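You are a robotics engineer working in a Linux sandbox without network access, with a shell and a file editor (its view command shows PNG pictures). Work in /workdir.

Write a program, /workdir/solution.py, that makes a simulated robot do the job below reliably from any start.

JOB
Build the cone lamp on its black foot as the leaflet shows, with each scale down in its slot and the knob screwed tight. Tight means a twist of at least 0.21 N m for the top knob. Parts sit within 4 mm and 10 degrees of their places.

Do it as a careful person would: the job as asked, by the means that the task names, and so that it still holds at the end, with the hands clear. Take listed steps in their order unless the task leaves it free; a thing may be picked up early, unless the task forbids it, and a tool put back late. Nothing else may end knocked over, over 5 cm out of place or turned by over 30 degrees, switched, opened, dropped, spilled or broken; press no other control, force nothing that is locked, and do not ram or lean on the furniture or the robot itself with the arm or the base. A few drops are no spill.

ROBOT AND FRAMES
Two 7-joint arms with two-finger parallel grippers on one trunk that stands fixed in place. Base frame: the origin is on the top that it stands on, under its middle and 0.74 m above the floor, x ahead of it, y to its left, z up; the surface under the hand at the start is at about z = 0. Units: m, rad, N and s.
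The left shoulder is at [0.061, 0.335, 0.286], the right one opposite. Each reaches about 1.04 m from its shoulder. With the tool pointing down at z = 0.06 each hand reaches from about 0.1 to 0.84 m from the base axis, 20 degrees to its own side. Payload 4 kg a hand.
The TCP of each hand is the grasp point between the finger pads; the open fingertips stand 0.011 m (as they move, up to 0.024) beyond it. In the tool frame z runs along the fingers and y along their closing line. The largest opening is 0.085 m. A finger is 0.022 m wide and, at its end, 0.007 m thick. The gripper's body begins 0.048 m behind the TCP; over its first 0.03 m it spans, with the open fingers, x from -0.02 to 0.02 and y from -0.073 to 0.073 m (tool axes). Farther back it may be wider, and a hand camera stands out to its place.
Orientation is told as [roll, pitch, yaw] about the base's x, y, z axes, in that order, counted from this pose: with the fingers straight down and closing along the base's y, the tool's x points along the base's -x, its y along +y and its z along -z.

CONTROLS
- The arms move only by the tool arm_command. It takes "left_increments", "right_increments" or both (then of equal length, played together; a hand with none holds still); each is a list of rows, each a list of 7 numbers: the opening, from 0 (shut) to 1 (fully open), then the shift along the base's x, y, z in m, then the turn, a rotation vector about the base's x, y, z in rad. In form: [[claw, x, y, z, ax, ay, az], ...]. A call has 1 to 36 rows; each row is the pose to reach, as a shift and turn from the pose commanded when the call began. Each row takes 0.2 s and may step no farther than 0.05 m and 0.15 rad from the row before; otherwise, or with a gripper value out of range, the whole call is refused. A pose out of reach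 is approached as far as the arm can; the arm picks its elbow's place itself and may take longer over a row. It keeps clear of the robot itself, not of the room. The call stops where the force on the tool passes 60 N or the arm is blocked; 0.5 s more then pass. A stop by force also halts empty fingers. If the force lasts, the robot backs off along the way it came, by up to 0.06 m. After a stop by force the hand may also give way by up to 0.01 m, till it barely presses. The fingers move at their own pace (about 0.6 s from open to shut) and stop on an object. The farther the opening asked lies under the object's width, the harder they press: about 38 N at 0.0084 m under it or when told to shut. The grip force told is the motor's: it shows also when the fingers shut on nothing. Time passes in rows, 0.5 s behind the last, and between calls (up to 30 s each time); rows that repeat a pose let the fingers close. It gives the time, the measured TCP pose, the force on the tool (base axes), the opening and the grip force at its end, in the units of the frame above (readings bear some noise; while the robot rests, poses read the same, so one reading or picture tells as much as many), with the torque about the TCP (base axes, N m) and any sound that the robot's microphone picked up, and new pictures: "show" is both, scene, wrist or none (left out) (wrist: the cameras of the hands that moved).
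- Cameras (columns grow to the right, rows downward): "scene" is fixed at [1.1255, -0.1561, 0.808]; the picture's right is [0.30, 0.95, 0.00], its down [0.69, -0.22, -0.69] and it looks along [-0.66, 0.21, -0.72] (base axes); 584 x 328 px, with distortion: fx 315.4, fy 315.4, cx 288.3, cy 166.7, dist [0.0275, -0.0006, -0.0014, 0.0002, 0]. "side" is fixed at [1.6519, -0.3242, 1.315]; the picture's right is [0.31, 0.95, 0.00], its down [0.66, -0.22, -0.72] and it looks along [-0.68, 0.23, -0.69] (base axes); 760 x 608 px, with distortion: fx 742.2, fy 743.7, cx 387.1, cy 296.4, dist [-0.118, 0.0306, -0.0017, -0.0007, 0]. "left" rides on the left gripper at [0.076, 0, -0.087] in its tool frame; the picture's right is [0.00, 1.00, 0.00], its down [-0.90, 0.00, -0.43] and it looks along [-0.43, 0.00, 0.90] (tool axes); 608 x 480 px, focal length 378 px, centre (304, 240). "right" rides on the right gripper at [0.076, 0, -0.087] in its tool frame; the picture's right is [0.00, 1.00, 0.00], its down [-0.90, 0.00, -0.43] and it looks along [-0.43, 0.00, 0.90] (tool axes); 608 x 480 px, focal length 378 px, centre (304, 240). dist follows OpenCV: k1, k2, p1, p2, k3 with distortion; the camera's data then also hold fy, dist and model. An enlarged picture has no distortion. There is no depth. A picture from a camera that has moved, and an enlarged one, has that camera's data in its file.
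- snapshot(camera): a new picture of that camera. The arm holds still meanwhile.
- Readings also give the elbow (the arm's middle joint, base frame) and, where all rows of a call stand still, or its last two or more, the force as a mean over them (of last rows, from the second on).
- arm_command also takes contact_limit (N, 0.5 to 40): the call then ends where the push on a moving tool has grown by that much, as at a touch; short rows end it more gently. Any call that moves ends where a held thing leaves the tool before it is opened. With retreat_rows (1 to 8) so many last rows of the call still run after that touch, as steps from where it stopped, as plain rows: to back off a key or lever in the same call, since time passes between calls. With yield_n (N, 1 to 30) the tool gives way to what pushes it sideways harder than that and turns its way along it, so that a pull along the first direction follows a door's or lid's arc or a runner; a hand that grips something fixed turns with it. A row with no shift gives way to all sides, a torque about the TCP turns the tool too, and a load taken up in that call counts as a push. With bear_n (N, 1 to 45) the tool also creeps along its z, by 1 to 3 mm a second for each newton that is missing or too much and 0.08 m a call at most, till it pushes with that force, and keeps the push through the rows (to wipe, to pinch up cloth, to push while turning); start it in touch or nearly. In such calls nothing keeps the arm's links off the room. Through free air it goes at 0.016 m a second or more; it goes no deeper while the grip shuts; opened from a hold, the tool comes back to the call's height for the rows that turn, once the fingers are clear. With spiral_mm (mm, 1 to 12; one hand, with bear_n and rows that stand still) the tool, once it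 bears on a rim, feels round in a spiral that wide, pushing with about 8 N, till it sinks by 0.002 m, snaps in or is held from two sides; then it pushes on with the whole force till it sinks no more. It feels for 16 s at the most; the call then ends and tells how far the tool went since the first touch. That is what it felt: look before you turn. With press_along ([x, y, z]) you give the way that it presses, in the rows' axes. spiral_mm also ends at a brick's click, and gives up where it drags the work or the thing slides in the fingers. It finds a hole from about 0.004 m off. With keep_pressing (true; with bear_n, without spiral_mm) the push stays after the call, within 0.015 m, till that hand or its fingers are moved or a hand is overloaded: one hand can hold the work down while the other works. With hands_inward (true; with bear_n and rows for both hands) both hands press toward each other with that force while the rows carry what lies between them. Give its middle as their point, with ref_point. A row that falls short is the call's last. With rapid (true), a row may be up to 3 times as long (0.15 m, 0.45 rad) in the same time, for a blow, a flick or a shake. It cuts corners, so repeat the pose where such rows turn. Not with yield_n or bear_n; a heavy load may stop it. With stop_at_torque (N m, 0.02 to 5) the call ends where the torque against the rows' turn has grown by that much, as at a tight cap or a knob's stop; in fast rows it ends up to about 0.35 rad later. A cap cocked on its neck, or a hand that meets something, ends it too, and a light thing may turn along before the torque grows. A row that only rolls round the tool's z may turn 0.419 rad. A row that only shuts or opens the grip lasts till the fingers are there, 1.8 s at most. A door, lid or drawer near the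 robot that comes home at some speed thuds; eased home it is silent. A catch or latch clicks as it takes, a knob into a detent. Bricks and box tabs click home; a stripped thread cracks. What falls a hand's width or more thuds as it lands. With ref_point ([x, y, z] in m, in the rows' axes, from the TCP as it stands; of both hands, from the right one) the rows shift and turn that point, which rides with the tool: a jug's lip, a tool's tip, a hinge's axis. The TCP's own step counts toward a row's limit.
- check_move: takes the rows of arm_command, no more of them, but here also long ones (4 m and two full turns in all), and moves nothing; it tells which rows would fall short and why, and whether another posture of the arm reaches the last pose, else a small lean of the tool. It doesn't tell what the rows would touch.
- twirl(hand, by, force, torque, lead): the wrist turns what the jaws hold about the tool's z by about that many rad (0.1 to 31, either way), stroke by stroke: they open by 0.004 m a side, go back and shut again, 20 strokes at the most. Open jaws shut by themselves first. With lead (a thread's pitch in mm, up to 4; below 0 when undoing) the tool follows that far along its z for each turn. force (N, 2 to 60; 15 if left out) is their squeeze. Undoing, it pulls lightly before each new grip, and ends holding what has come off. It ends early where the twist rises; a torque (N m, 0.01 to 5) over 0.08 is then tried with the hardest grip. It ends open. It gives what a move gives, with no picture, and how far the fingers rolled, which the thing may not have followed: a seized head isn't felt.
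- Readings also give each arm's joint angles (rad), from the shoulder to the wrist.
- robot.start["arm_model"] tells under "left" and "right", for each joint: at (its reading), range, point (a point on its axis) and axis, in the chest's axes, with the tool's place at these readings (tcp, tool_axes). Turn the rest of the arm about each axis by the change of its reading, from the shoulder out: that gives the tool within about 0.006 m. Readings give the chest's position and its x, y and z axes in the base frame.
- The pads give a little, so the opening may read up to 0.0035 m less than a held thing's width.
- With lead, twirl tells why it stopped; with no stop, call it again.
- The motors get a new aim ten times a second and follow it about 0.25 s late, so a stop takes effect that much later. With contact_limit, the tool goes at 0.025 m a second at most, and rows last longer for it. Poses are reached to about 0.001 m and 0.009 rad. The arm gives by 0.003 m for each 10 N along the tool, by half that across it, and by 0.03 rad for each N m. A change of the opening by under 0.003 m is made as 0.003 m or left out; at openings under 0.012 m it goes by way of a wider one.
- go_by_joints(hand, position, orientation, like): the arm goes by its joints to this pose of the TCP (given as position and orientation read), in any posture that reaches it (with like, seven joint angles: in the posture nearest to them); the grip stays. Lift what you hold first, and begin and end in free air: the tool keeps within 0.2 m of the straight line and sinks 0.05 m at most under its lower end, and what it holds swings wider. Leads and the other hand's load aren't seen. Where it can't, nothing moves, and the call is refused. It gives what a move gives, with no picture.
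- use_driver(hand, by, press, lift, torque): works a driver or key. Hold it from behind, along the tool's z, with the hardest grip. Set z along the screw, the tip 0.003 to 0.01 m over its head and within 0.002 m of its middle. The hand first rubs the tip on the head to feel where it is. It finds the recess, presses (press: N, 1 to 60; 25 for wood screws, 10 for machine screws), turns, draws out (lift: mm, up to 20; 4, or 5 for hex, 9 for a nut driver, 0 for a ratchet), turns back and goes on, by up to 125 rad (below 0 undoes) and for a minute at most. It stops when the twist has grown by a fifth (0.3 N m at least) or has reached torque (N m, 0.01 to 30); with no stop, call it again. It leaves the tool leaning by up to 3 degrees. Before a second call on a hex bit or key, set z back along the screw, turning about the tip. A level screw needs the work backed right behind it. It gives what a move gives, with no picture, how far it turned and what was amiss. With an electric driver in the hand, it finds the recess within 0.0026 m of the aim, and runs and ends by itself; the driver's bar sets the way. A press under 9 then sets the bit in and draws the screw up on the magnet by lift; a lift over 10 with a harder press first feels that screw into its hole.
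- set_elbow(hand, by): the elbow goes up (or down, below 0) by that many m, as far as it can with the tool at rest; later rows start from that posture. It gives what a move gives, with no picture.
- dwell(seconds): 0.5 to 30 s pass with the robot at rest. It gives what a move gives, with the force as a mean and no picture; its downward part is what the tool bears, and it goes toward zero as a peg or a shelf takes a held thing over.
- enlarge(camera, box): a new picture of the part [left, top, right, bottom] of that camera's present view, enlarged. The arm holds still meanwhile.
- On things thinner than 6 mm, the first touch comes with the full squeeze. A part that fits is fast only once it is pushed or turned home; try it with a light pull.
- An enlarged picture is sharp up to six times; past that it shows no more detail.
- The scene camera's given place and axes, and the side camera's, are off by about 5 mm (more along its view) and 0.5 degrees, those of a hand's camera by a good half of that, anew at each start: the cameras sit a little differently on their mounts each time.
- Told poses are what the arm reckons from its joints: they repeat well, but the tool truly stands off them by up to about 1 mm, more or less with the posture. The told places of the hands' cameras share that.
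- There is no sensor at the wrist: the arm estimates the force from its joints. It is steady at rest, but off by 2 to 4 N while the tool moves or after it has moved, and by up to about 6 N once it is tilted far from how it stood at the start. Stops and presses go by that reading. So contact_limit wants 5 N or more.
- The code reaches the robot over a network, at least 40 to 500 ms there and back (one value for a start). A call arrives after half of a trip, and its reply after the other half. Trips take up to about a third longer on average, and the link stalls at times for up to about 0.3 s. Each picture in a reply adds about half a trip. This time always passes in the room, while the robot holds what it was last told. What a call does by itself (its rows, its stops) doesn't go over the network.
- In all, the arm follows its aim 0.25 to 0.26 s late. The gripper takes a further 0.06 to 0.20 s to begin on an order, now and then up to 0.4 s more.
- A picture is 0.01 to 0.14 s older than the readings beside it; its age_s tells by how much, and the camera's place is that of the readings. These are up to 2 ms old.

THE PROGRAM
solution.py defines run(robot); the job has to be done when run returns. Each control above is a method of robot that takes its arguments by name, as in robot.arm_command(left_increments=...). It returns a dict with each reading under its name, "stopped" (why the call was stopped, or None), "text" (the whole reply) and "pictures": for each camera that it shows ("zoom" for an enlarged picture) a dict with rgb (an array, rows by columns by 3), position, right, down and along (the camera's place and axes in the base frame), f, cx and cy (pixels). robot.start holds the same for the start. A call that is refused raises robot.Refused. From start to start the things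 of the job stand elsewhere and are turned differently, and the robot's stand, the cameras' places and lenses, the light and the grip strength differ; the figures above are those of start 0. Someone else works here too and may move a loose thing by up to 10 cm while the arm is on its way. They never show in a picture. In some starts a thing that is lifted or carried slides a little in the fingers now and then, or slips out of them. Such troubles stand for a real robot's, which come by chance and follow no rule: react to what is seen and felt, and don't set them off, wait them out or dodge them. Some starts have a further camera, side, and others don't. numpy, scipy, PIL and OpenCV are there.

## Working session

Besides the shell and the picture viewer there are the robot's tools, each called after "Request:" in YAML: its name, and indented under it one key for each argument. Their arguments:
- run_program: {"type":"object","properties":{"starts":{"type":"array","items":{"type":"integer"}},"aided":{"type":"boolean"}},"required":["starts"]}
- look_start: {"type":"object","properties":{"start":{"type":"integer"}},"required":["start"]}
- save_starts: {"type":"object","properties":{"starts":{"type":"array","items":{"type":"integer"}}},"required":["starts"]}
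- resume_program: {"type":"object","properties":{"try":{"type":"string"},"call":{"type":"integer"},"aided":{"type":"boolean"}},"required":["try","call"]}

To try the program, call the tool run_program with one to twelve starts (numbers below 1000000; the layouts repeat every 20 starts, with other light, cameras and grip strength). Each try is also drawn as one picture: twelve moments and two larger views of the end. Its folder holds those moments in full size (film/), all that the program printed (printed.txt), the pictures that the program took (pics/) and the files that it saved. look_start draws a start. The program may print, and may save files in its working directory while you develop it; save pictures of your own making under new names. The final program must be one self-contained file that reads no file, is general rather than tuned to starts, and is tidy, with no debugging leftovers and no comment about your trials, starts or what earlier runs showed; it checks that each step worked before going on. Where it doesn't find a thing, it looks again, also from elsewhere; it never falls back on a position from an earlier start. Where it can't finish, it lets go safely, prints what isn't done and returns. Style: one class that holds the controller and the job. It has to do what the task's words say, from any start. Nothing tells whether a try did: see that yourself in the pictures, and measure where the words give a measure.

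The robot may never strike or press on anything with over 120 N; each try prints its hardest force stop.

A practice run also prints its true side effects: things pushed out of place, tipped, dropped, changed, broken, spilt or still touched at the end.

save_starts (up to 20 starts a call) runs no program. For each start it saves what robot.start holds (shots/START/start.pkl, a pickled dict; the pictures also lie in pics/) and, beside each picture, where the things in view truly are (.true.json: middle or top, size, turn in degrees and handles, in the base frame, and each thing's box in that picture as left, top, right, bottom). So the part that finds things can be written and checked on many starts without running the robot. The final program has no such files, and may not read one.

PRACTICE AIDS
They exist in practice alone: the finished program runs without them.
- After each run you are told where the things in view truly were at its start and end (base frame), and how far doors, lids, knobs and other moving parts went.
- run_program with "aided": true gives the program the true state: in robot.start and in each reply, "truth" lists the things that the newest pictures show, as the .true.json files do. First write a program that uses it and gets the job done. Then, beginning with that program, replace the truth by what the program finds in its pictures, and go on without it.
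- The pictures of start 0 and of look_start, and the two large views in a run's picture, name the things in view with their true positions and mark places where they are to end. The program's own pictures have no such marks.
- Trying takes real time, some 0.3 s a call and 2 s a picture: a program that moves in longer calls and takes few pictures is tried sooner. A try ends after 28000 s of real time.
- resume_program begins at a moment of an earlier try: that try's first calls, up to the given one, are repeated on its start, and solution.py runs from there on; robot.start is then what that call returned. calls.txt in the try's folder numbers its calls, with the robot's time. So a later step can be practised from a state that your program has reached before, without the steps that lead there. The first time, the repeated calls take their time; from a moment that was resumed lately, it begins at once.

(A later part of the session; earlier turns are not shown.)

View /workdir/v/m0.png

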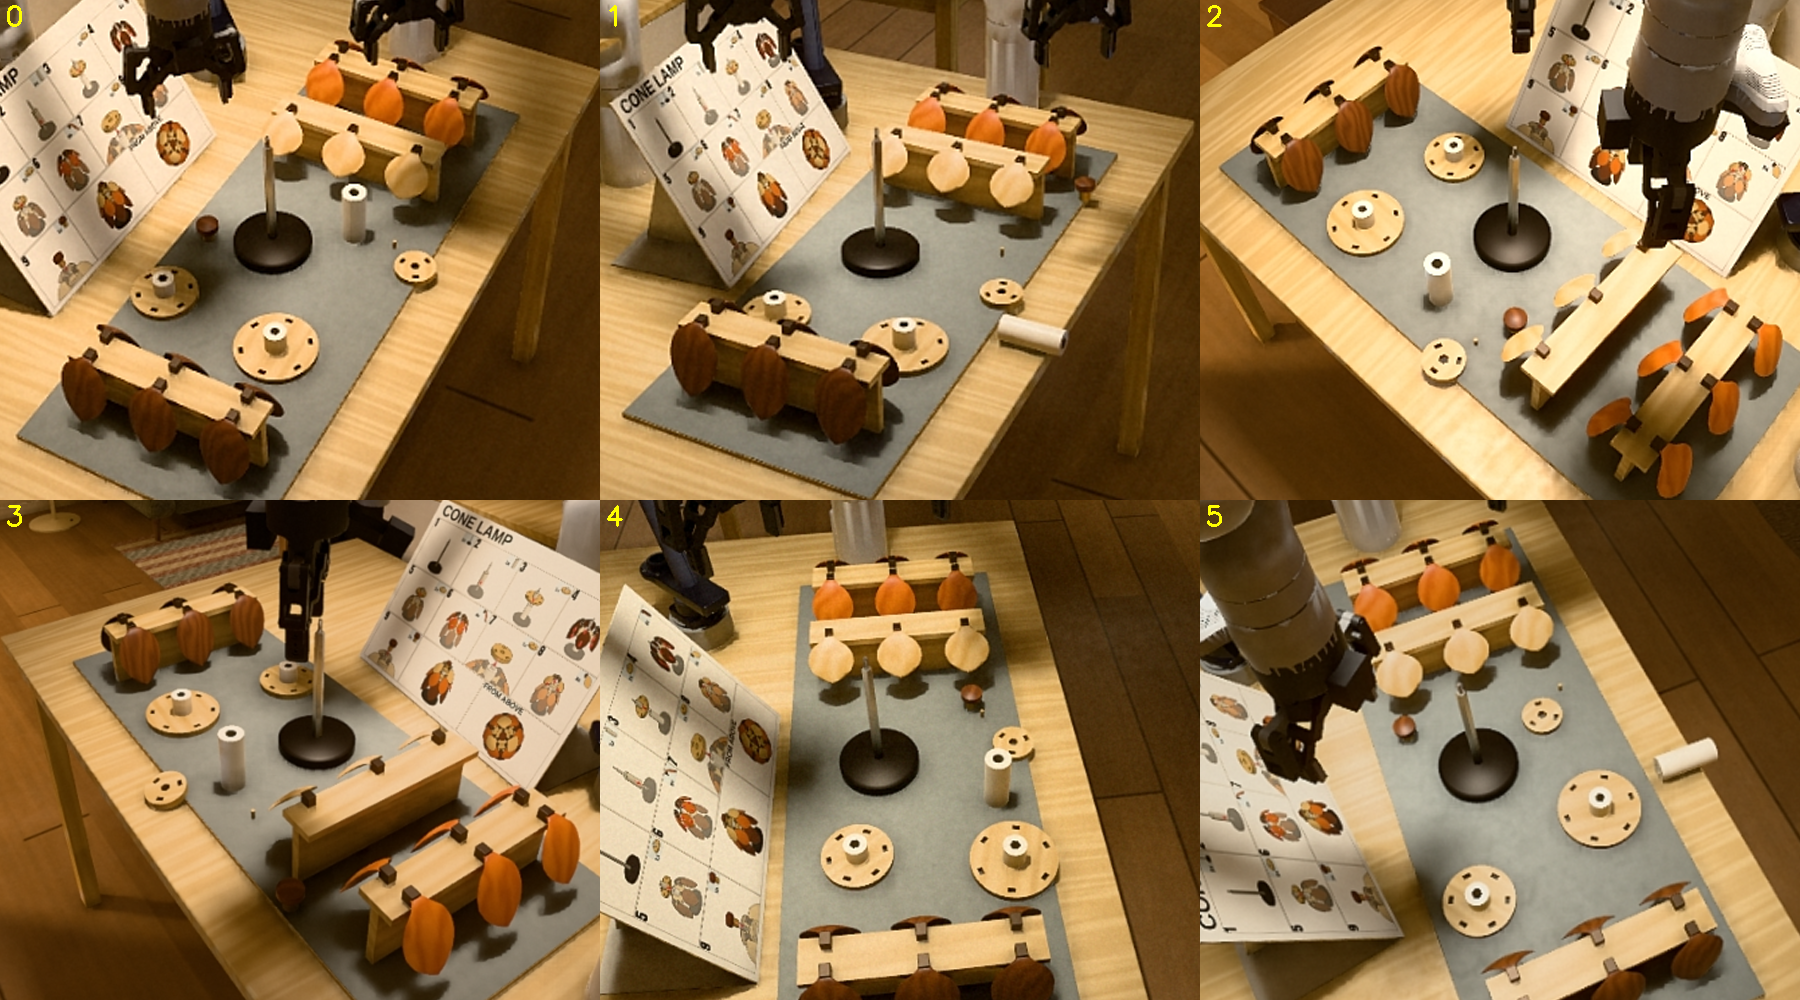

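View /workdir/v/m1.png

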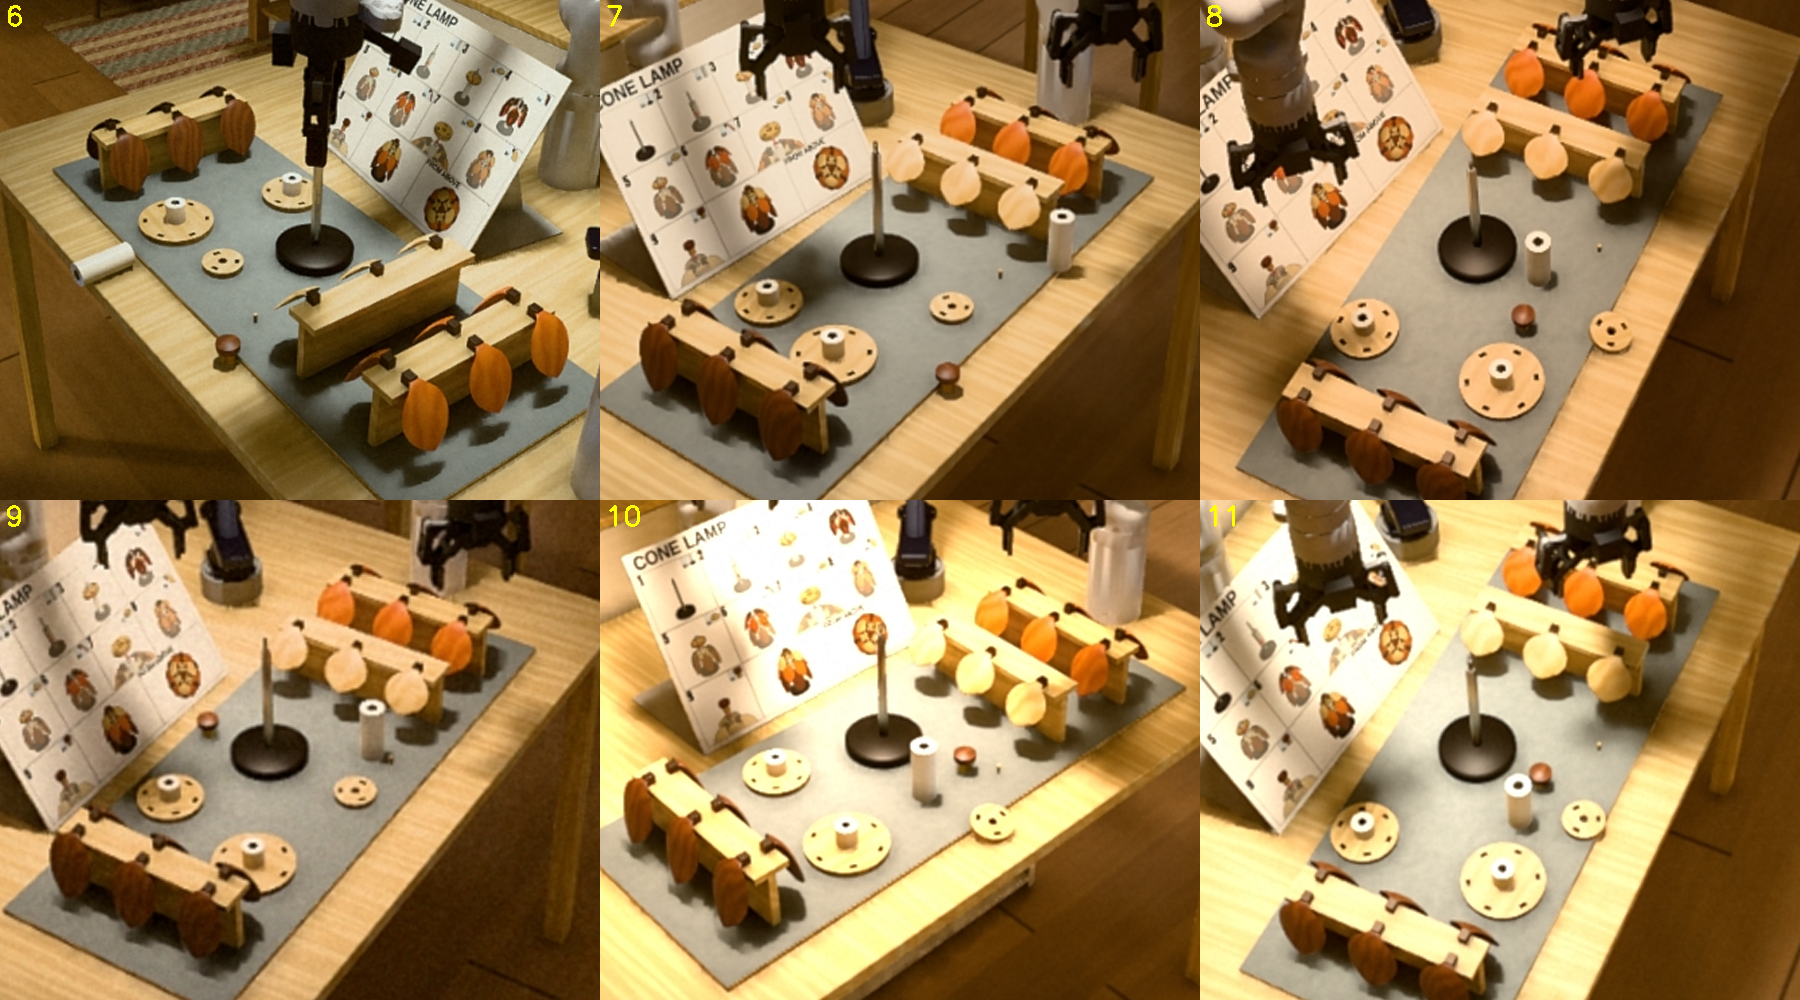

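View /workdir/v/m2.png

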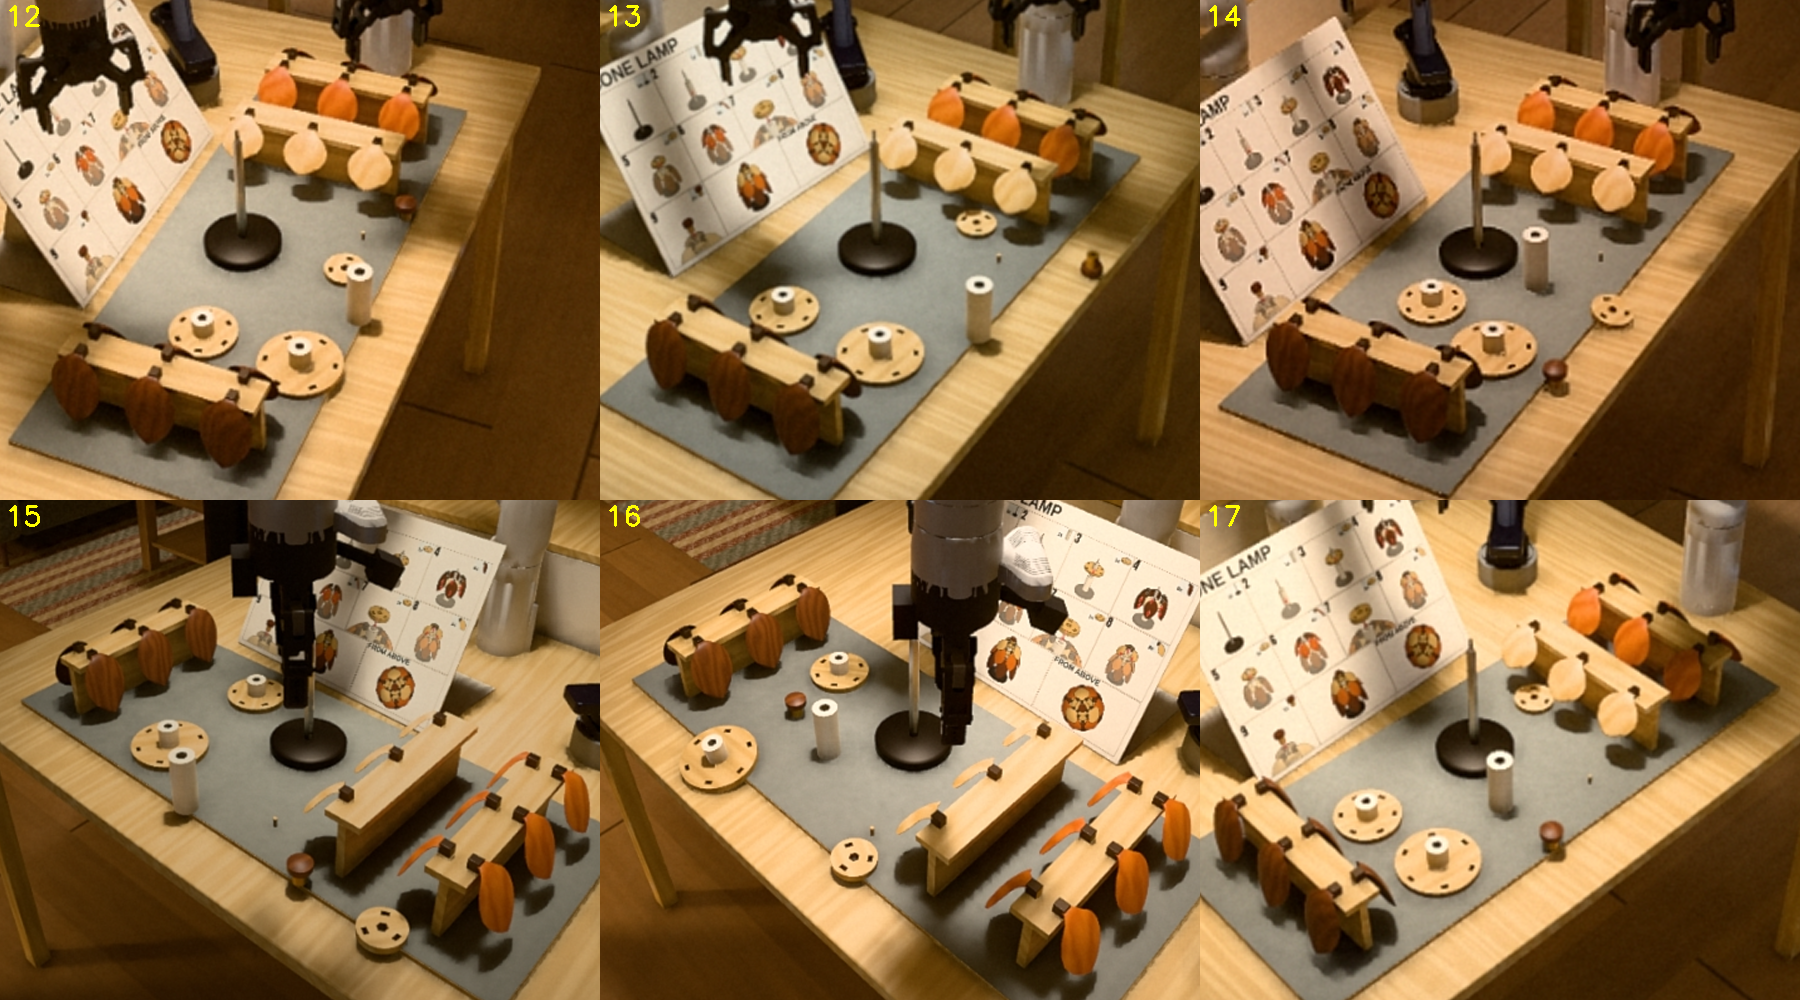

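```bash
cd /workdir; cat > solution.py <<'E'
import numpy as np, pickle
from PIL import Image
def run(robot):
    print([k for k in dir(robot) if not k.startswith('_')])
    print(robot.start.keys())
    print(robot.start.get('truth'))
    r=robot.arm_command(right_increments=[[1,0.02*i,-0.02*i,0.012*i,0,0,0] for i in range(1,11)], left_increments=[[1,0.0,0.015*i,0.012*i,0,0,0] for i in range(1,11)])
    print(r['text'])
    r=robot.enlarge(camera='side',box=[130,150,340,370])
    print(r['text'])
    print({k:(v if k!='rgb' else v.shape) for k,v in r['pictures']['zoom'].items()})
    r=robot.enlarge(camera='side',box=[300,240,450,360])
    r=robot.enlarge(camera='side',box=[210,320,390,470])
    print(r.keys())
E
```

```text
(no output)
```

Request:
run_program:
  starts: [0]
  aided: true

```text
start 0: the program ran to its end; ended at 5 s after 4 calls; force stops 0; side effects: none; picture: runs/003_start0/film.png
truly, at the start (base frame, m): light sleeve middle [0.453, 0.088, 0.052], turned -139.0 degrees; large lamp ring middle [0.622, -0.077, 0.029], turned 141.0 degrees; large veneer scale middle [0.743, -0.135, 0.069], turned 135.0 degrees; large veneer scale middle [0.673, -0.206, 0.069], turned 135.0 degrees; large veneer scale middle [0.602, -0.277, 0.069], turned 135.0 degrees; large veneer scale middle [0.791, -0.183, 0.069], turned -45.0 degrees; large veneer scale middle [0.72, -0.253, 0.069], turned -45.0 degrees; large veneer scale middle [0.65, -0.324, 0.069], turned -45.0 degrees; medium lamp ring middle [0.482, -0.194, 0.027], turned -125.0 degrees; medium veneer scale middle [0.28, 0.328, 0.078], turned 135.0 degrees; medium veneer scale middle [0.209, 0.258, 0.078], turned 135.0 degrees; medium veneer scale middle [0.138, 0.187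, 0.078], turned 135.0 degrees; medium veneer scale middle [0.335, 0.273, 0.078], turned -45.0 degrees; medium veneer scale middle [0.265, 0.202, 0.078], turned -45.0 degrees; medium veneer scale middle [0.194, 0.131, 0.078], turned -45.0 degrees; small lamp ring middle [0.545, 0.146, 0.014], turned -18.0 degrees
truly, at the end (base frame, m): light sleeve middle [0.453, 0.088, 0.052], turned -139.0 degrees; large lamp ring middle [0.622, -0.077, 0.029], turned 141.0 degrees; large veneer scale middle [0.743, -0.135, 0.069], turned 135.0 degrees; large veneer scale middle [0.673, -0.206, 0.069], turned 135.0 degrees; large veneer scale middle [0.602, -0.277, 0.069], turned 135.0 degrees; large veneer scale middle [0.791, -0.183, 0.069], turned -45.0 degrees; large veneer scale middle [0.72, -0.253, 0.069], turned -45.0 degrees; large veneer scale middle [0.65, -0.324, 0.069], turned -45.0 degrees; medium lamp ring middle [0.482, -0.194, 0.027], turned -125.0 degrees; medium veneer scale middle [0.28, 0.328, 0.078], turned 135.0 degrees; medium veneer scale middle [0.209, 0.258, 0.078], turned 135.0 degrees; medium veneer scale middle [0.138, 0.187, 0.078], turned 135.0 degrees; medium veneer scale middle [0.335, 0.273, 0.078], turned -45.0 degrees; medium veneer scale middle [0.265, 0.202, 0.078], turned -45.0 degrees; medium veneer scale middle [0.194, 0.131, 0.078], turned -45.0 degrees; small lamp ring middle [0.545, 0.146, 0.014], turned -18.0 degrees
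aw': -125.0, 'tilt': 0, 'foot_top_z': [0.009, 0.044]}, {'name': 'medium veneer scale', 'centre': [0.28, 0.328, 0.078], 'size': [0.058, 0.064, 0.074], 'yaw': 135.0, 'tilt': 0, 'foot_top_z': [0.041, 0.115]}, {'name': 'medium veneer scale', 'centre': [0.209, 0.258, 0.078], 'size': [0.058, 0.064, 0.074], 'yaw': 135.0, 'tilt': 0, 'foot_top_z': [0.041, 0.115]}, {'name': 'medium veneer scale', 'centre': [0.138, 0.187, 0.078], 'size': [0.058, 0.064, 0.074], 'yaw': 135.0, 'tilt': 0, 'foot_top_z': [0.041, 0.115]}, {'name': 'medium veneer scale', 'centre': [0.335, 0.273, 0.078], 'size': [0.058, 0.064, 0.074], 'yaw': -45.0, 'tilt': 0, 'foot_top_z': [0.041, 0.115]}, {'name': 'medium veneer scale', 'centre': [0.265, 0.202, 0.078], 'size': [0.058, 0.064, 0.074], 'yaw': -45.0, 'tilt': 0, 'foot_top_z': [0.041, 0.115]}, {'name': 'medium veneer scale', 'centre': [0.194, 0.131, 0.078], 'size': [0.058, 0.064, 0.074], 'yaw': -45.0, 'tilt': 0, 'foot_top_z': [0.041, 0.115]}, {'name': 'small lamp ring', 'centre': [0.545, 0.146, 0.014], 'size': [0.056, 0.056, 0.01], 'yaw': -18.0, 'tilt': 0, 'foot_top_z': [0.009, 0.019]}]
t: 3.1
left_position: [0.4292, 0.3149, 0.4268]
left_orientation: [0.0, 0.0, 0.0]
left_force: [0.3, -1.0, 0.1]
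left_wrist_torque: [0.1, -0.02, -0.21]
left_opening: 0.0851
left_finger_force: 0.1
left_joint angles: [-0.213, 0.15, -0.307, 1.319, 0.045, 1.679, 3.054]
left_elbow: [0.119, 0.3481, 0.7021]
right_position: [0.6343, -0.3223, 0.4208]
right_orientation: [0.002, 0.002, 0.002]
right_force: [0.3, -0.1, -1.0]
right_wrist_torque: [0.06, 0.02, 0.13]
right_opening: 0.0851
right_finger_force: 0.0
right_joint angles: [-0.049, 0.798, -0.384, 0.302, 0.305, 2.059, 3.065]
right_elbow: [0.3591, -0.3511, 0.5811]
right hand out of reach, approached as far as the arm can: row 10 (row 10: joint 6, 7 at its end (1 is at the shoulder); short by 0.01 m and 0.0 rad)
left joints allow a turn about the tool's z of: [0.0, -6.109]
right joints allow a turn about the tool's z of: [6.283, 0.0]
chest position: [0.0, -0.0, 0.2857]
chest axes: [[1.0, 0.0, 0.0], [0.0, 1.0, 0.0], [0.0, 0.0, 1.0]]
2.72 times; it has an f, cx and cy of its own
{'position': array([ 1.6519, -0.3242,  1.315 ]), 'right': array([0.3138, 0.9495, 0.    ]), 'down': array([ 0.6598, -0.2181, -0.7191]), 'along': array([-0.6827,  0.2257, -0.6949]), 'f': 2017.2, 'cx': 799.3, 'cy': 403.4, 'age_s': 0.096, 'rgb': (607, 760, 3)}
dict_keys(['stopped', 'text', '3.99 times; it has an f, cx and cy of its own', 'truth', 'pictures'])
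```

```bash
cd /workdir; ls -R runs/003_start0; cat runs/003_start0/calls.txt; head -c 1200 runs/003_start0/printed.txt
```

```text
runs/003_start0:
calls.txt
film
film.png
pics
printed.txt
solution.py

runs/003_start0/film:
00_0s.png
01_0s.png
02_0s.png
03_0s.png
04_0s.png
05_0s.png
06_5s.png
07_5s.png
08_5s.png
09_5s.png
10_5s.png
11_5s.png

runs/003_start0/pics:
000_left.json
000_left.png
000_right.json
000_right.png
000_scene.json
000_scene.png
000_side.json
000_side.png
002_zoom.json
002_zoom.png
003_zoom.json
003_zoom.png
004_zoom.json
004_zoom.png
1 3.1 s arm_command
2 3.4 s enlarge
3 3.9 s enlarge
4 4.4 s enlarge
['Refused', 'start']
dict_keys(['stopped', 'text', 't', 'left_position', 'left_orientation', 'left_force', 'left_wrist_torque', 'left_opening', 'left_finger_force', 'left_joint angles', 'left_elbow', 'right_position', 'right_orientation', 'right_force', 'right_wrist_torque', 'right_opening', 'right_finger_force', 'right_joint angles', 'right_elbow', 'chest position', 'chest axes', 'truth', 'pictures', 'arm_model'])
[{'name': 'light sleeve', 'centre': [0.453, 0.088, 0.052], 'size': [0.034, 0.034, 0.085], 'yaw': -139.0, 'tilt': 0, 'foot_top_z': [0.009, 0.094]}, {'name': 'large lamp ring', 'centre': [0.622, -0.077, 0.029], 'size': [0.108, 0.108, 0.04], 'yaw': 141.0, 'tilt': 0, 'foot_top_z': [0.009, 0.049]}, {'name': 'large veneer scale', 'centre': [0.743, -0.135, 0.069], 'size': [0.047, 0.067, 0.092], 'yaw': 135.0, 'tilt': 0, 'foot_top_z': [0.023, 0.115]}, {'name': 'large veneer scale', 'centre': [0.673, -0.206, 0.069], 'size': [0.047, 0.067, 0.092], 'yaw': 135.0, 'tilt': 0, 'foot_top_z': [0.023, 0.115]}, {'name': 'large veneer scale', 'centre': [0.602, -0.277, 0.069], 'size': [0.047, 0.067, 0.092], 'yaw': 135.0, 'tilt': 0, 'foot_top_z': [0.023, 0.115]},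 {'name': 'large veneer scale',
```

View /workdir/runs/003_start0/pics/002_zoom.png

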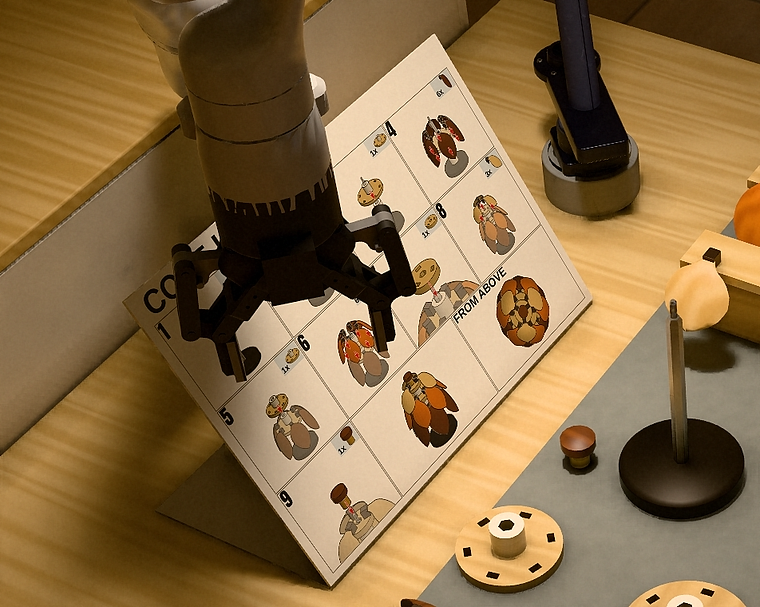

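View /workdir/runs/003_start0/pics/003_zoom.png

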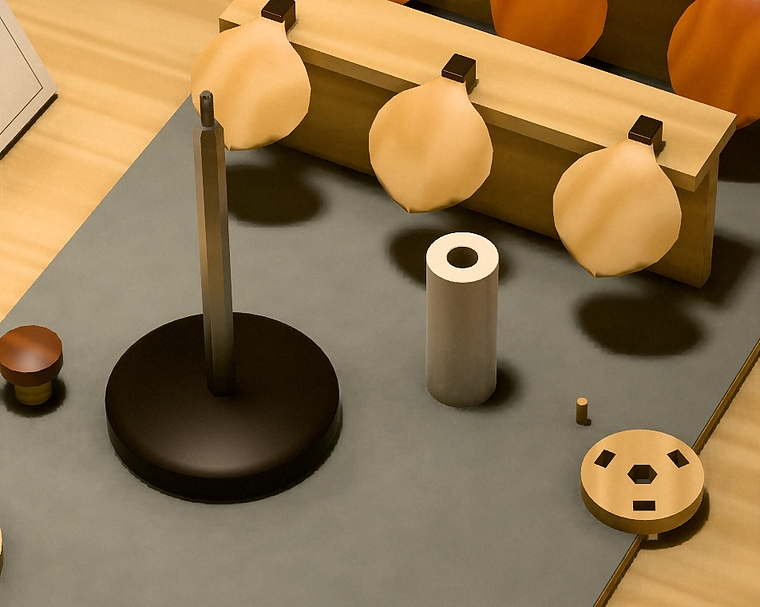

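View /workdir/runs/003_start0/film.png

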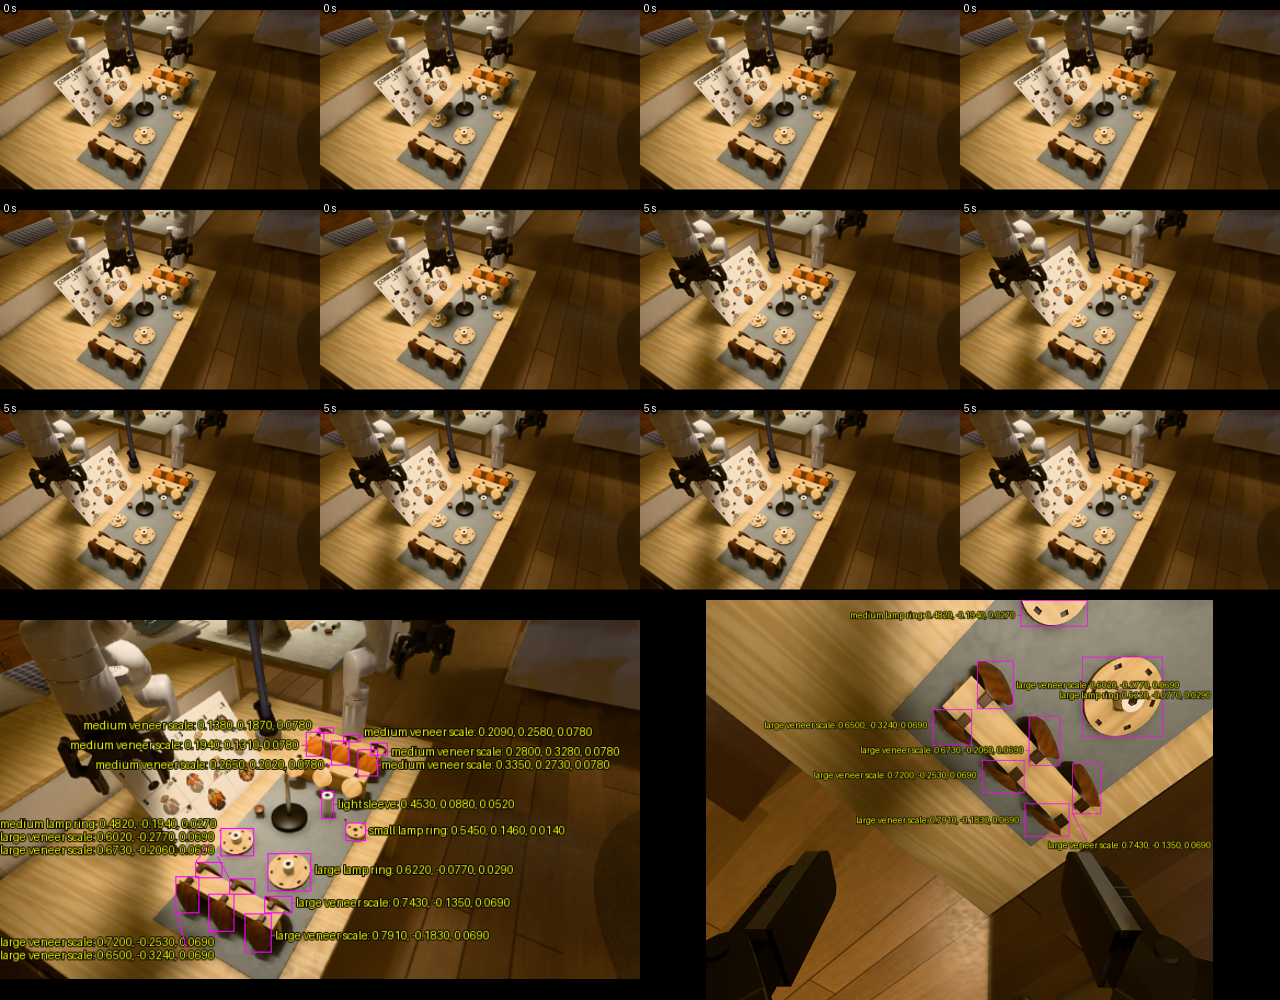

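```bash
cd /workdir; cat > devlib.py <<'E'
import numpy as np, pickle, cv2, time
from scipy.spatial.transform import Rotation as Rot
from PIL import Image
R0=np.diag([-1.,1.,-1.])
def rz(a): return Rot.from_rotvec([0,0,a]).as_matrix()
def tool(yaw,tilt=0.,roll=0.):
    """tilt>0: the fingers point forward (away from the camera side)"""
    return rz(yaw)@Rot.from_rotvec([0,-tilt,0]).as_matrix()@Rot.from_rotvec([roll,0,0]).as_matrix()@R0
CAM=np.array([0.076,0,-0.087])
class Dev:
    def __init__(s,robot):
        s.r=robot; s.last=dict(robot.start); s.open={'left':1.,'right':1.}; s.n=0
        s.yaw={h:s.last[h+'_orientation'][2] for h in('left','right')}
    def upd(s,r):
        s.last.update(r); return r
    def pos(s,h): return np.array(s.last[h+'_position'])
    def rot(s,h): return Rot.from_euler('xyz',s.last[h+'_orientation']).as_matrix()@R0
    def go(s,h,p,yaw,tilt=0.,roll=0.,op=None,step=0.04,**kw):
        p=np.array(p,float)
        if op is not None: s.open[h]=op
        p0=s.pos(h);Rn=s.rot(h)
        e=Rot.from_matrix(Rn@R0).as_euler('ZYX')
        y0=e[0]+2*np.pi*np.round((s.yaw[h]-e[0])/2/np.pi)
        a0=np.array([y0,-e[1],e[2]]);a1=np.array([yaw,tilt,roll])
        n=int(max(1,np.ceil(np.linalg.norm(p-p0)/step),np.ceil(np.linalg.norm(a1-a0)/0.13)))
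        ts=np.arange(1,n+1)/n
        for k in range(0,n,20):
            pb=s.pos(h);Rb=s.rot(h);rows=[]
            for t in ts[k:k+20]:
                a=a0+(a1-a0)*t
                rows.append([s.open[h],*(p0+(p-p0)*t-pb),*Rot.from_matrix(tool(*a)@Rb.T).as_rotvec()])
            r=s.upd(s.r.arm_command(**{h+'_increments':[[float(x) for x in w] for w in rows]},**kw))
            s.yaw[h]=a[0]
            if r['stopped'] or 'reach' in r['text']: print('!!',h,r['stopped'],[l for l in r['text'].split('\n') if 'reach' in l])
        return r
    def look(s,h,target,yaw,tilt,dist):
        R=tool(yaw,tilt); along=R@np.array([-0.43,0,0.903])
        c=np.array(target)-along*dist
        return s.go(h,c-R@CAM,yaw,tilt)
    def keep(s,name,p):
        pickle.dump(p,open(name+'.pkl','wb')); Image.fromarray(p['rgb']).save(name+'.png')
    def snap(s,cam,name):
        p=s.r.snapshot(camera=cam)['pictures'][cam]; s.keep(name,p); return p
    def zoom(s,cam,box,name):
        p=s.r.enlarge(camera=cam,box=[int(b) for b in box])['pictures']['zoom']; s.keep(name,p); return p
    def zoomc(s,cam,k,name):
        return s.zoom(cam,[304-304/k,240-240/k,304+304/k,240+240/k],name)
def proj(p,P):
    P=np.atleast_2d(P)-p['position']
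    x=P@p['right'];y=P@p['down'];z=P@p['along']
    x=x/z;y=y/z
    if 'dist' in p:
        k1,k2,p1,p2,k3=p['dist'];r2=x*x+y*y;g=1+k1*r2+k2*r2*r2+k3*r2**3
        x,y=x*g+2*p1*x*y+p2*(r2+2*x*x),y*g+p1*(r2+2*y*y)+2*p2*x*y
    return np.stack([p['f']*x+p['cx'],p.get('fy',p['f'])*y+p['cy']],-1)
def ray(p,uv):
    d=(uv[0]-p['cx'])/p['f']*p['right']+(uv[1]-p['cy'])/p['f']*p['down']+p['along']
    return d/np.linalg.norm(d)
def onz(p,uv,z):
    d=ray(p,uv); return p['position']+d*(z-p['position'][2])/d[2]
def tri(*obs):
    A=np.zeros((3,3));b=np.zeros(3)
    for p,uv in obs:
        d=ray(p,uv);M=np.eye(3)-np.outer(d,d);A+=M;b+=M@p['position']
    return np.linalg.solve(A,b)
E
cat > mk.sh <<'E'
#!/bin/bash
cat devlib.py $1 > solution.py
E
chmod +x mk.sh
cat > e1.py <<'E'
def run(robot):
    d=Dev(robot); D=np.radians
    d.go('right',[0.45,-0.45,0.35],D(-45))
    d.go('left',[0.45,0.1,0.35],D(225))
    d.look('left',[0.29,-0.16,0.12],D(225),D(20),0.45)
    print(d.last['text'])
    d.snap('left','leaf')
    for i,(x,y) in enumerate([(60,80),(280,80),(60,220),(280,220)]):
        d.zoom('left',[x,y,x+260,y+205],f'leaf{i}')
E
./mk.sh e1.py
```

```text
(no output)
```

Request:
run_program:
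  starts: [0]

```text
start 0: the program ran to its end; ended at 16 s after 9 calls; force stops 0; side effects: none; picture: runs/004_start0/film.png
truly, at the start (base frame, m): light sleeve middle [0.453, 0.088, 0.052], turned -139.0 degrees; large lamp ring middle [0.622, -0.077, 0.029], turned 141.0 degrees; large veneer scale middle [0.743, -0.135, 0.069], turned 135.0 degrees; large veneer scale middle [0.673, -0.206, 0.069], turned 135.0 degrees; large veneer scale middle [0.602, -0.277, 0.069], turned 135.0 degrees; large veneer scale middle [0.791, -0.183, 0.069], turned -45.0 degrees; large veneer scale middle [0.72, -0.253, 0.069], turned -45.0 degrees; large veneer scale middle [0.65, -0.324, 0.069], turned -45.0 degrees; medium lamp ring middle [0.482, -0.194, 0.027], turned -125.0 degrees; medium veneer scale middle [0.28, 0.328, 0.078], turned 135.0 degrees; medium veneer scale middle [0.209, 0.258, 0.078], turned 135.0 degrees; medium veneer scale middle [0.138, 0.187, 0.078], turned 135.0 degrees; medium veneer scale middle [0.335, 0.273, 0.078], turned -45.0 degrees; medium veneer scale middle [0.265, 0.202, 0.078], turned -45.0 degrees; medium veneer scale middle [0.194, 0.131, 0.078], turned -45.0 degrees; small lamp ring middle [0.545, 0.146, 0.014], turned -18.0 degrees
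truly, at the end (base frame, m): light sleeve middle [0.453, 0.088, 0.052], turned -139.0 degrees; large lamp ring middle [0.622, -0.077, 0.029], turned 141.0 degrees; large veneer scale middle [0.743, -0.135, 0.069], turned 135.0 degrees; large veneer scale middle [0.673, -0.206, 0.069], turned 135.0 degrees; large veneer scale middle [0.602, -0.277, 0.069], turned 135.0 degrees; large veneer scale middle [0.791, -0.183, 0.069], turned -45.0 degrees; large veneer scale middle [0.72, -0.253, 0.069], turned -45.0 degrees; large veneer scale middle [0.65, -0.324, 0.069], turned -45.0 degrees; medium lamp ring middle [0.482, -0.194, 0.027], turned -125.0 degrees; medium veneer scale middle [0.28, 0.328, 0.078], turned 135.0 degrees; medium veneer scale middle [0.209, 0.258, 0.078], turned 135.0 degrees; medium veneer scale middle [0.138, 0.187, 0.078], turned 135.0 degrees; medium veneer scale middle [0.335, 0.273, 0.078], turned -45.0 degrees; medium veneer scale middle [0.265, 0.202, 0.078], turned -45.0 degrees; medium veneer scale middle [0.194, 0.131, 0.078], turned -45.0 degrees; small lamp ring middle [0.545, 0.146, 0.014], turned -18.0 degrees
t: 12.7
left_position: [0.445, -0.0045, 0.3798]
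left_orientation: [0.002, -0.345, -2.358]
left_force: [0.1, -0.9, 0.6]
left_wrist_torque: [0.31, 0.0, -0.13]
left_opening: 0.0851
left_finger_force: 0.1
left_joint angles: [0.569, 0.532, 0.112, 0.967, -0.391, 1.744, -1.3]
left_elbow: [0.2429, 0.219, 0.648]
right_position: [0.45, -0.4494, 0.3499]
right_orientation: [0.002, 0.0, -0.785]
right_force: [-0.1, -0.6, 0.5]
right_wrist_torque: [0.04, 0.01, 0.11]
right_opening: 0.0851
right_finger_force: 0.1
right_joint angles: [-0.621, 0.257, -0.428, 1.447, 0.106, 1.459, 2.55]
right_elbow: [0.1421, -0.3961, 0.693]
left joints allow a turn about the tool's z of: [5.061, -1.92]
chest position: [0.0, -0.0, 0.2857]
chest axes: [[1.0, 0.0, 0.0], [0.0, 1.0, 0.0], [0.0, 0.0, 1.0]]
```

```bash
cd /workdir; ls runs/004_start0; python3 -c "
from PIL import Image;import numpy as np
g=[np.array(Image.open(f'runs/004_start0/leaf{i}.png'))[:478,:606] for i in range(4)]
Image.fromarray(np.vstack([np.hstack(g[:2]),np.hstack(g[2:])])).save('v/a.png')"
```

```text
calls.txt
film
film.png
leaf.pkl
leaf.png
leaf0.pkl
leaf0.png
leaf1.pkl
leaf1.png
leaf2.pkl
leaf2.png
leaf3.pkl
leaf3.png
pics
printed.txt
solution.py
```

View /workdir/v/a.png

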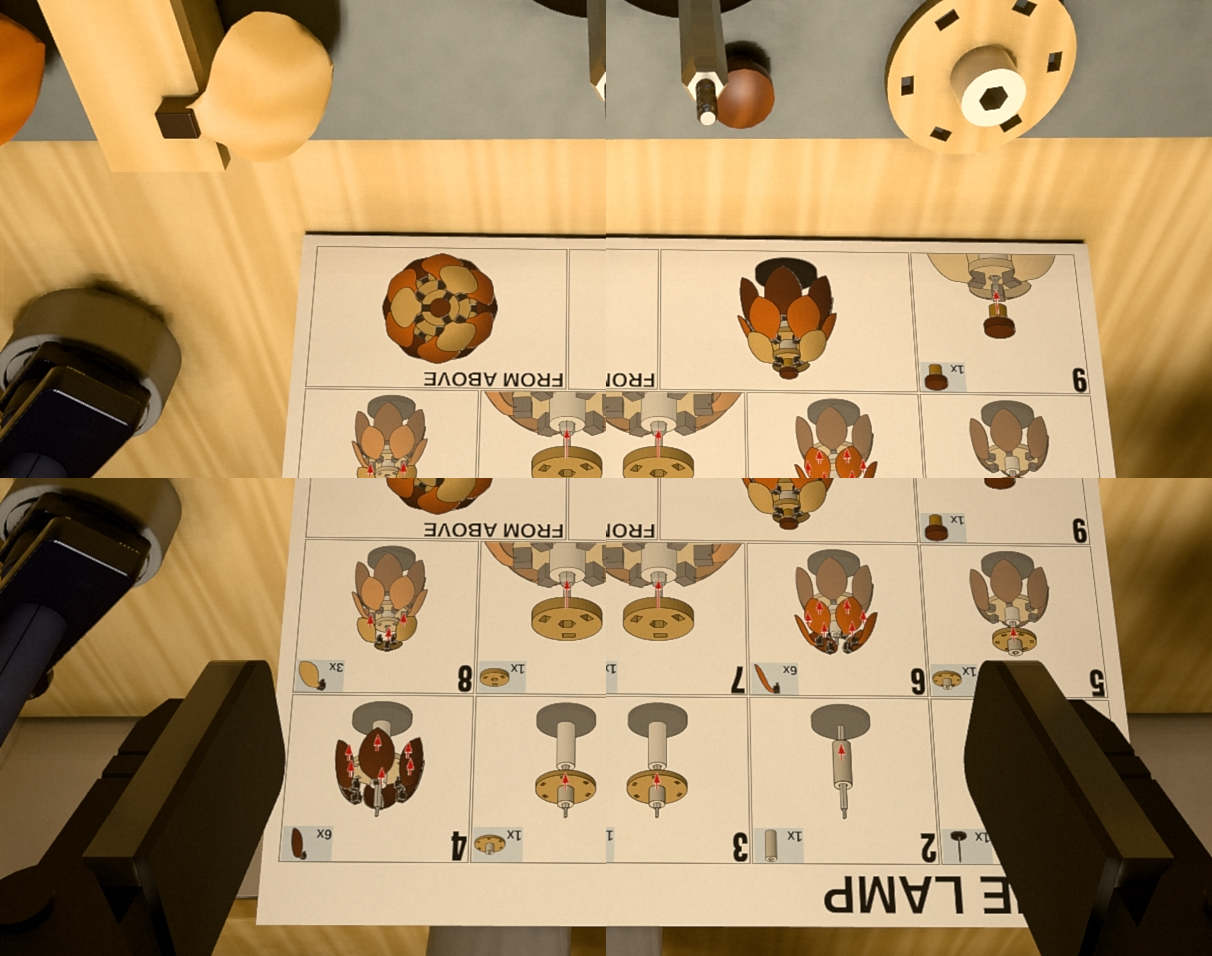

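```bash
cd /workdir; cat > e1.py <<'E'
def run(robot):
    d=Dev(robot); D=np.radians
    d.go('right',[0.45,-0.45,0.35],D(-45))
    d.go('left',[0.45,0.1,0.35],D(225))
    d.look('left',[0.29,-0.16,0.12],D(225),D(20),0.45)
    for n,(x,y) in dict(above=(248,212),fin=(358,216),s7=(303,270),s9=(448,210),s4=(222,338),s8=(224,272)).items():
        d.zoom('left',[x-45,y-36,x+45,y+36],n)
    # side views of the post, from the table's edge
    d.go('left',[0.55,0.15,0.35],D(225))
    d.look('left',[0.45,-0.005,0.18],D(225),D(50),0.22)
    d.snap('left','post_a');d.zoomc('left',3,'post_az')
    d.look('left',[0.45,-0.005,0.10],D(225),D(45),0.3)
    d.snap('left','post_b');d.zoomc('left',1.5,'post_bz')
    d.look('left',[0.385,0.15,0.09],D(225),D(55),0.25)
    d.snap('left','small_a');d.zoomc('left',2.5,'small_az')
    d.look('left',[0.25,0.25,0.09],D(225),D(55),0.28)
    d.snap('left','med_a');d.zoomc('left',2,'med_az')
    d.go('left',[0.45,0.3,0.3],D(225))
    d.look('left',[0.24,0.23,0.1],D(135),D(-25),0.28)
    d.snap('left','med_t');d.zoomc('left',3,'med_tz')
    d.look('left',[0.35,0.12,0.1],D(135),D(-25),0.28)
    d.snap('left','small_t');d.zoomc('left',3,'small_tz')
    d.look('left',[0.545,0.146,0.02],D(90),D(-25),0.25)
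    d.snap('left','sring_t');d.zoomc('left',3,'sring_tz')
    d.look('left',[0.45,-0.005,0.2],D(90),D(-25),0.2)
    d.snap('left','post_t');d.zoomc('left',5,'post_tz')
    d.look('left',[0.453,0.088,0.094],D(90),D(-25),0.3)
    d.zoomc('left',5,'sleeve_tz')
    d.go('left',[0.4,0.35,0.35],D(45))
    d.look('right',[0.622,-0.077,0.02],D(-45),D(-25),0.28)
    d.snap('right','lring_t');d.zoomc('right',2.5,'lring_tz')
    d.look('right',[0.482,-0.194,0.02],D(-90),D(-25),0.33)
    d.snap('right','mring_t');d.zoomc('right',3.5,'mring_tz')
    d.look('right',[0.696,-0.23,0.1],D(-45),D(-25),0.25)
    d.snap('right','large_t');d.zoomc('right',3,'large_tz')
    d.go('right',[0.5,-0.45,0.3],D(-45))
    d.go('right',[0.5,-0.45,0.3],D(45))
    d.look('right',[0.626,-0.3,0.09],D(45),D(55),0.22)
    d.snap('right','large_a');d.zoomc('right',1.7,'large_az')
    d.go('right',[0.5,-0.45,0.3],D(0))
E
./mk.sh e1.py; cat > grid.py <<'E'
import sys,numpy as np
from PIL import Image,ImageDraw
d=sys.argv[1];cols=int(sys.argv[2]);names=sys.argv[3:]
W,H=608,480
import os
sc=float(os.environ.get('SC',1));W=int(W*sc);H=int(H*sc)
out=Image.new('RGB',(W*cols,H*((len(names)+cols-1)//cols)))
for i,n in enumerate(names):
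    im=Image.open(f'{d}/{n}' if n.endswith(('.png','.jpg')) else f'{d}/{n}.png').convert('RGB')
    k=min(W/im.width,H/im.height)
    if abs(k-1)>0.01: im=im.resize((int(im.width*k),int(im.height*k)),Image.LANCZOS)
    ImageDraw.Draw(im).text((3,3),n,fill=(0,255,0))
    out.paste(im,(W*(i%cols),H*(i//cols)))
out.save('v/a.png')
E
```

```text
(no output)
```

Request:
run_program:
  starts: [0]

```text
start 0: the program ran to its end; ended at 83 s after 54 calls; force stops 0; side effects: none; picture: runs/005_start0/film.png
truly, at the start (base frame, m): light sleeve middle [0.453, 0.088, 0.052], turned -139.0 degrees; large lamp ring middle [0.622, -0.077, 0.029], turned 141.0 degrees; large veneer scale middle [0.743, -0.135, 0.069], turned 135.0 degrees; large veneer scale middle [0.673, -0.206, 0.069], turned 135.0 degrees; large veneer scale middle [0.602, -0.277, 0.069], turned 135.0 degrees; large veneer scale middle [0.791, -0.183, 0.069], turned -45.0 degrees; large veneer scale middle [0.72, -0.253, 0.069], turned -45.0 degrees; large veneer scale middle [0.65, -0.324, 0.069], turned -45.0 degrees; medium lamp ring middle [0.482, -0.194, 0.027], turned -125.0 degrees; medium veneer scale middle [0.28, 0.328, 0.078], turned 135.0 degrees; medium veneer scale middle [0.209, 0.258, 0.078], turned 135.0 degrees; medium veneer scale middle [0.138, 0.187, 0.078], turned 135.0 degrees; medium veneer scale middle [0.335, 0.273, 0.078], turned -45.0 degrees; medium veneer scale middle [0.265, 0.202, 0.078], turned -45.0 degrees; medium veneer scale middle [0.194, 0.131, 0.078], turned -45.0 degrees; small lamp ring middle [0.545, 0.146, 0.014], turned -18.0 degrees
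truly, at the end (base frame, m): light sleeve middle [0.453, 0.088, 0.052], turned -139.0 degrees; large lamp ring middle [0.622, -0.077, 0.029], turned 141.0 degrees; large veneer scale middle [0.743, -0.135, 0.069], turned 135.0 degrees; large veneer scale middle [0.673, -0.206, 0.069], turned 135.0 degrees; large veneer scale middle [0.602, -0.277, 0.069], turned 135.0 degrees; large veneer scale middle [0.791, -0.183, 0.069], turned -45.0 degrees; large veneer scale middle [0.72, -0.253, 0.069], turned -45.0 degrees; large veneer scale middle [0.65, -0.324, 0.069], turned -45.0 degrees; medium lamp ring middle [0.482, -0.194, 0.027], turned -125.0 degrees; medium veneer scale middle [0.28, 0.328, 0.078], turned 135.0 degrees; medium veneer scale middle [0.209, 0.258, 0.078], turned 135.0 degrees; medium veneer scale middle [0.138, 0.187, 0.078], turned 135.0 degrees; medium veneer scale middle [0.335, 0.273, 0.078], turned -45.0 degrees; medium veneer scale middle [0.265, 0.202, 0.078], turned -45.0 degrees; medium veneer scale middle [0.194, 0.131, 0.078], turned -45.0 degrees; small lamp ring middle [0.545, 0.146, 0.014], turned -18.0 degrees
!! right None ['right hand out of reach, approached as far as the arm can: row 6 (row 6: joint 6 at its end (1 is at the shoulder); short by 0.008 m and 0.017 rad)']
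!! right None ['right hand out of reach, approached as far as the arm can: row 13 (row 13: joint 6, 7 at its end (1 is at the shoulder); short by 0.002 m and 0.14 rad)']
!! right stopped in row 7 (right hand): the arm was blocked (upper arm on something outside); the commanded pose is now the measured one ['right hand out of reach, approached as far as the arm can: row 7 (row 7: joint 7 at its end (1 is at the shoulder); short by 0.025 m and 0.14 rad)']
```

```bash
cd /workdir; python3 - <<'E'
from PIL import Image
for n in 'above fin s7 s9 s4 s8'.split():
    Image.open(f'runs/005_start0/{n}.png').rotate(180).save(f'runs/005_start0/r_{n}.png')
E
SC=0.8 python3 grid.py runs/005_start0 3 r_above r_fin r_s7 r_s9 r_s4 r_s8; cp v/a.png v/b.png; python3 grid.py runs/005_start0 3 post_az post_bz small_az med_az large_az post_tz
```

```text
(no output)
```

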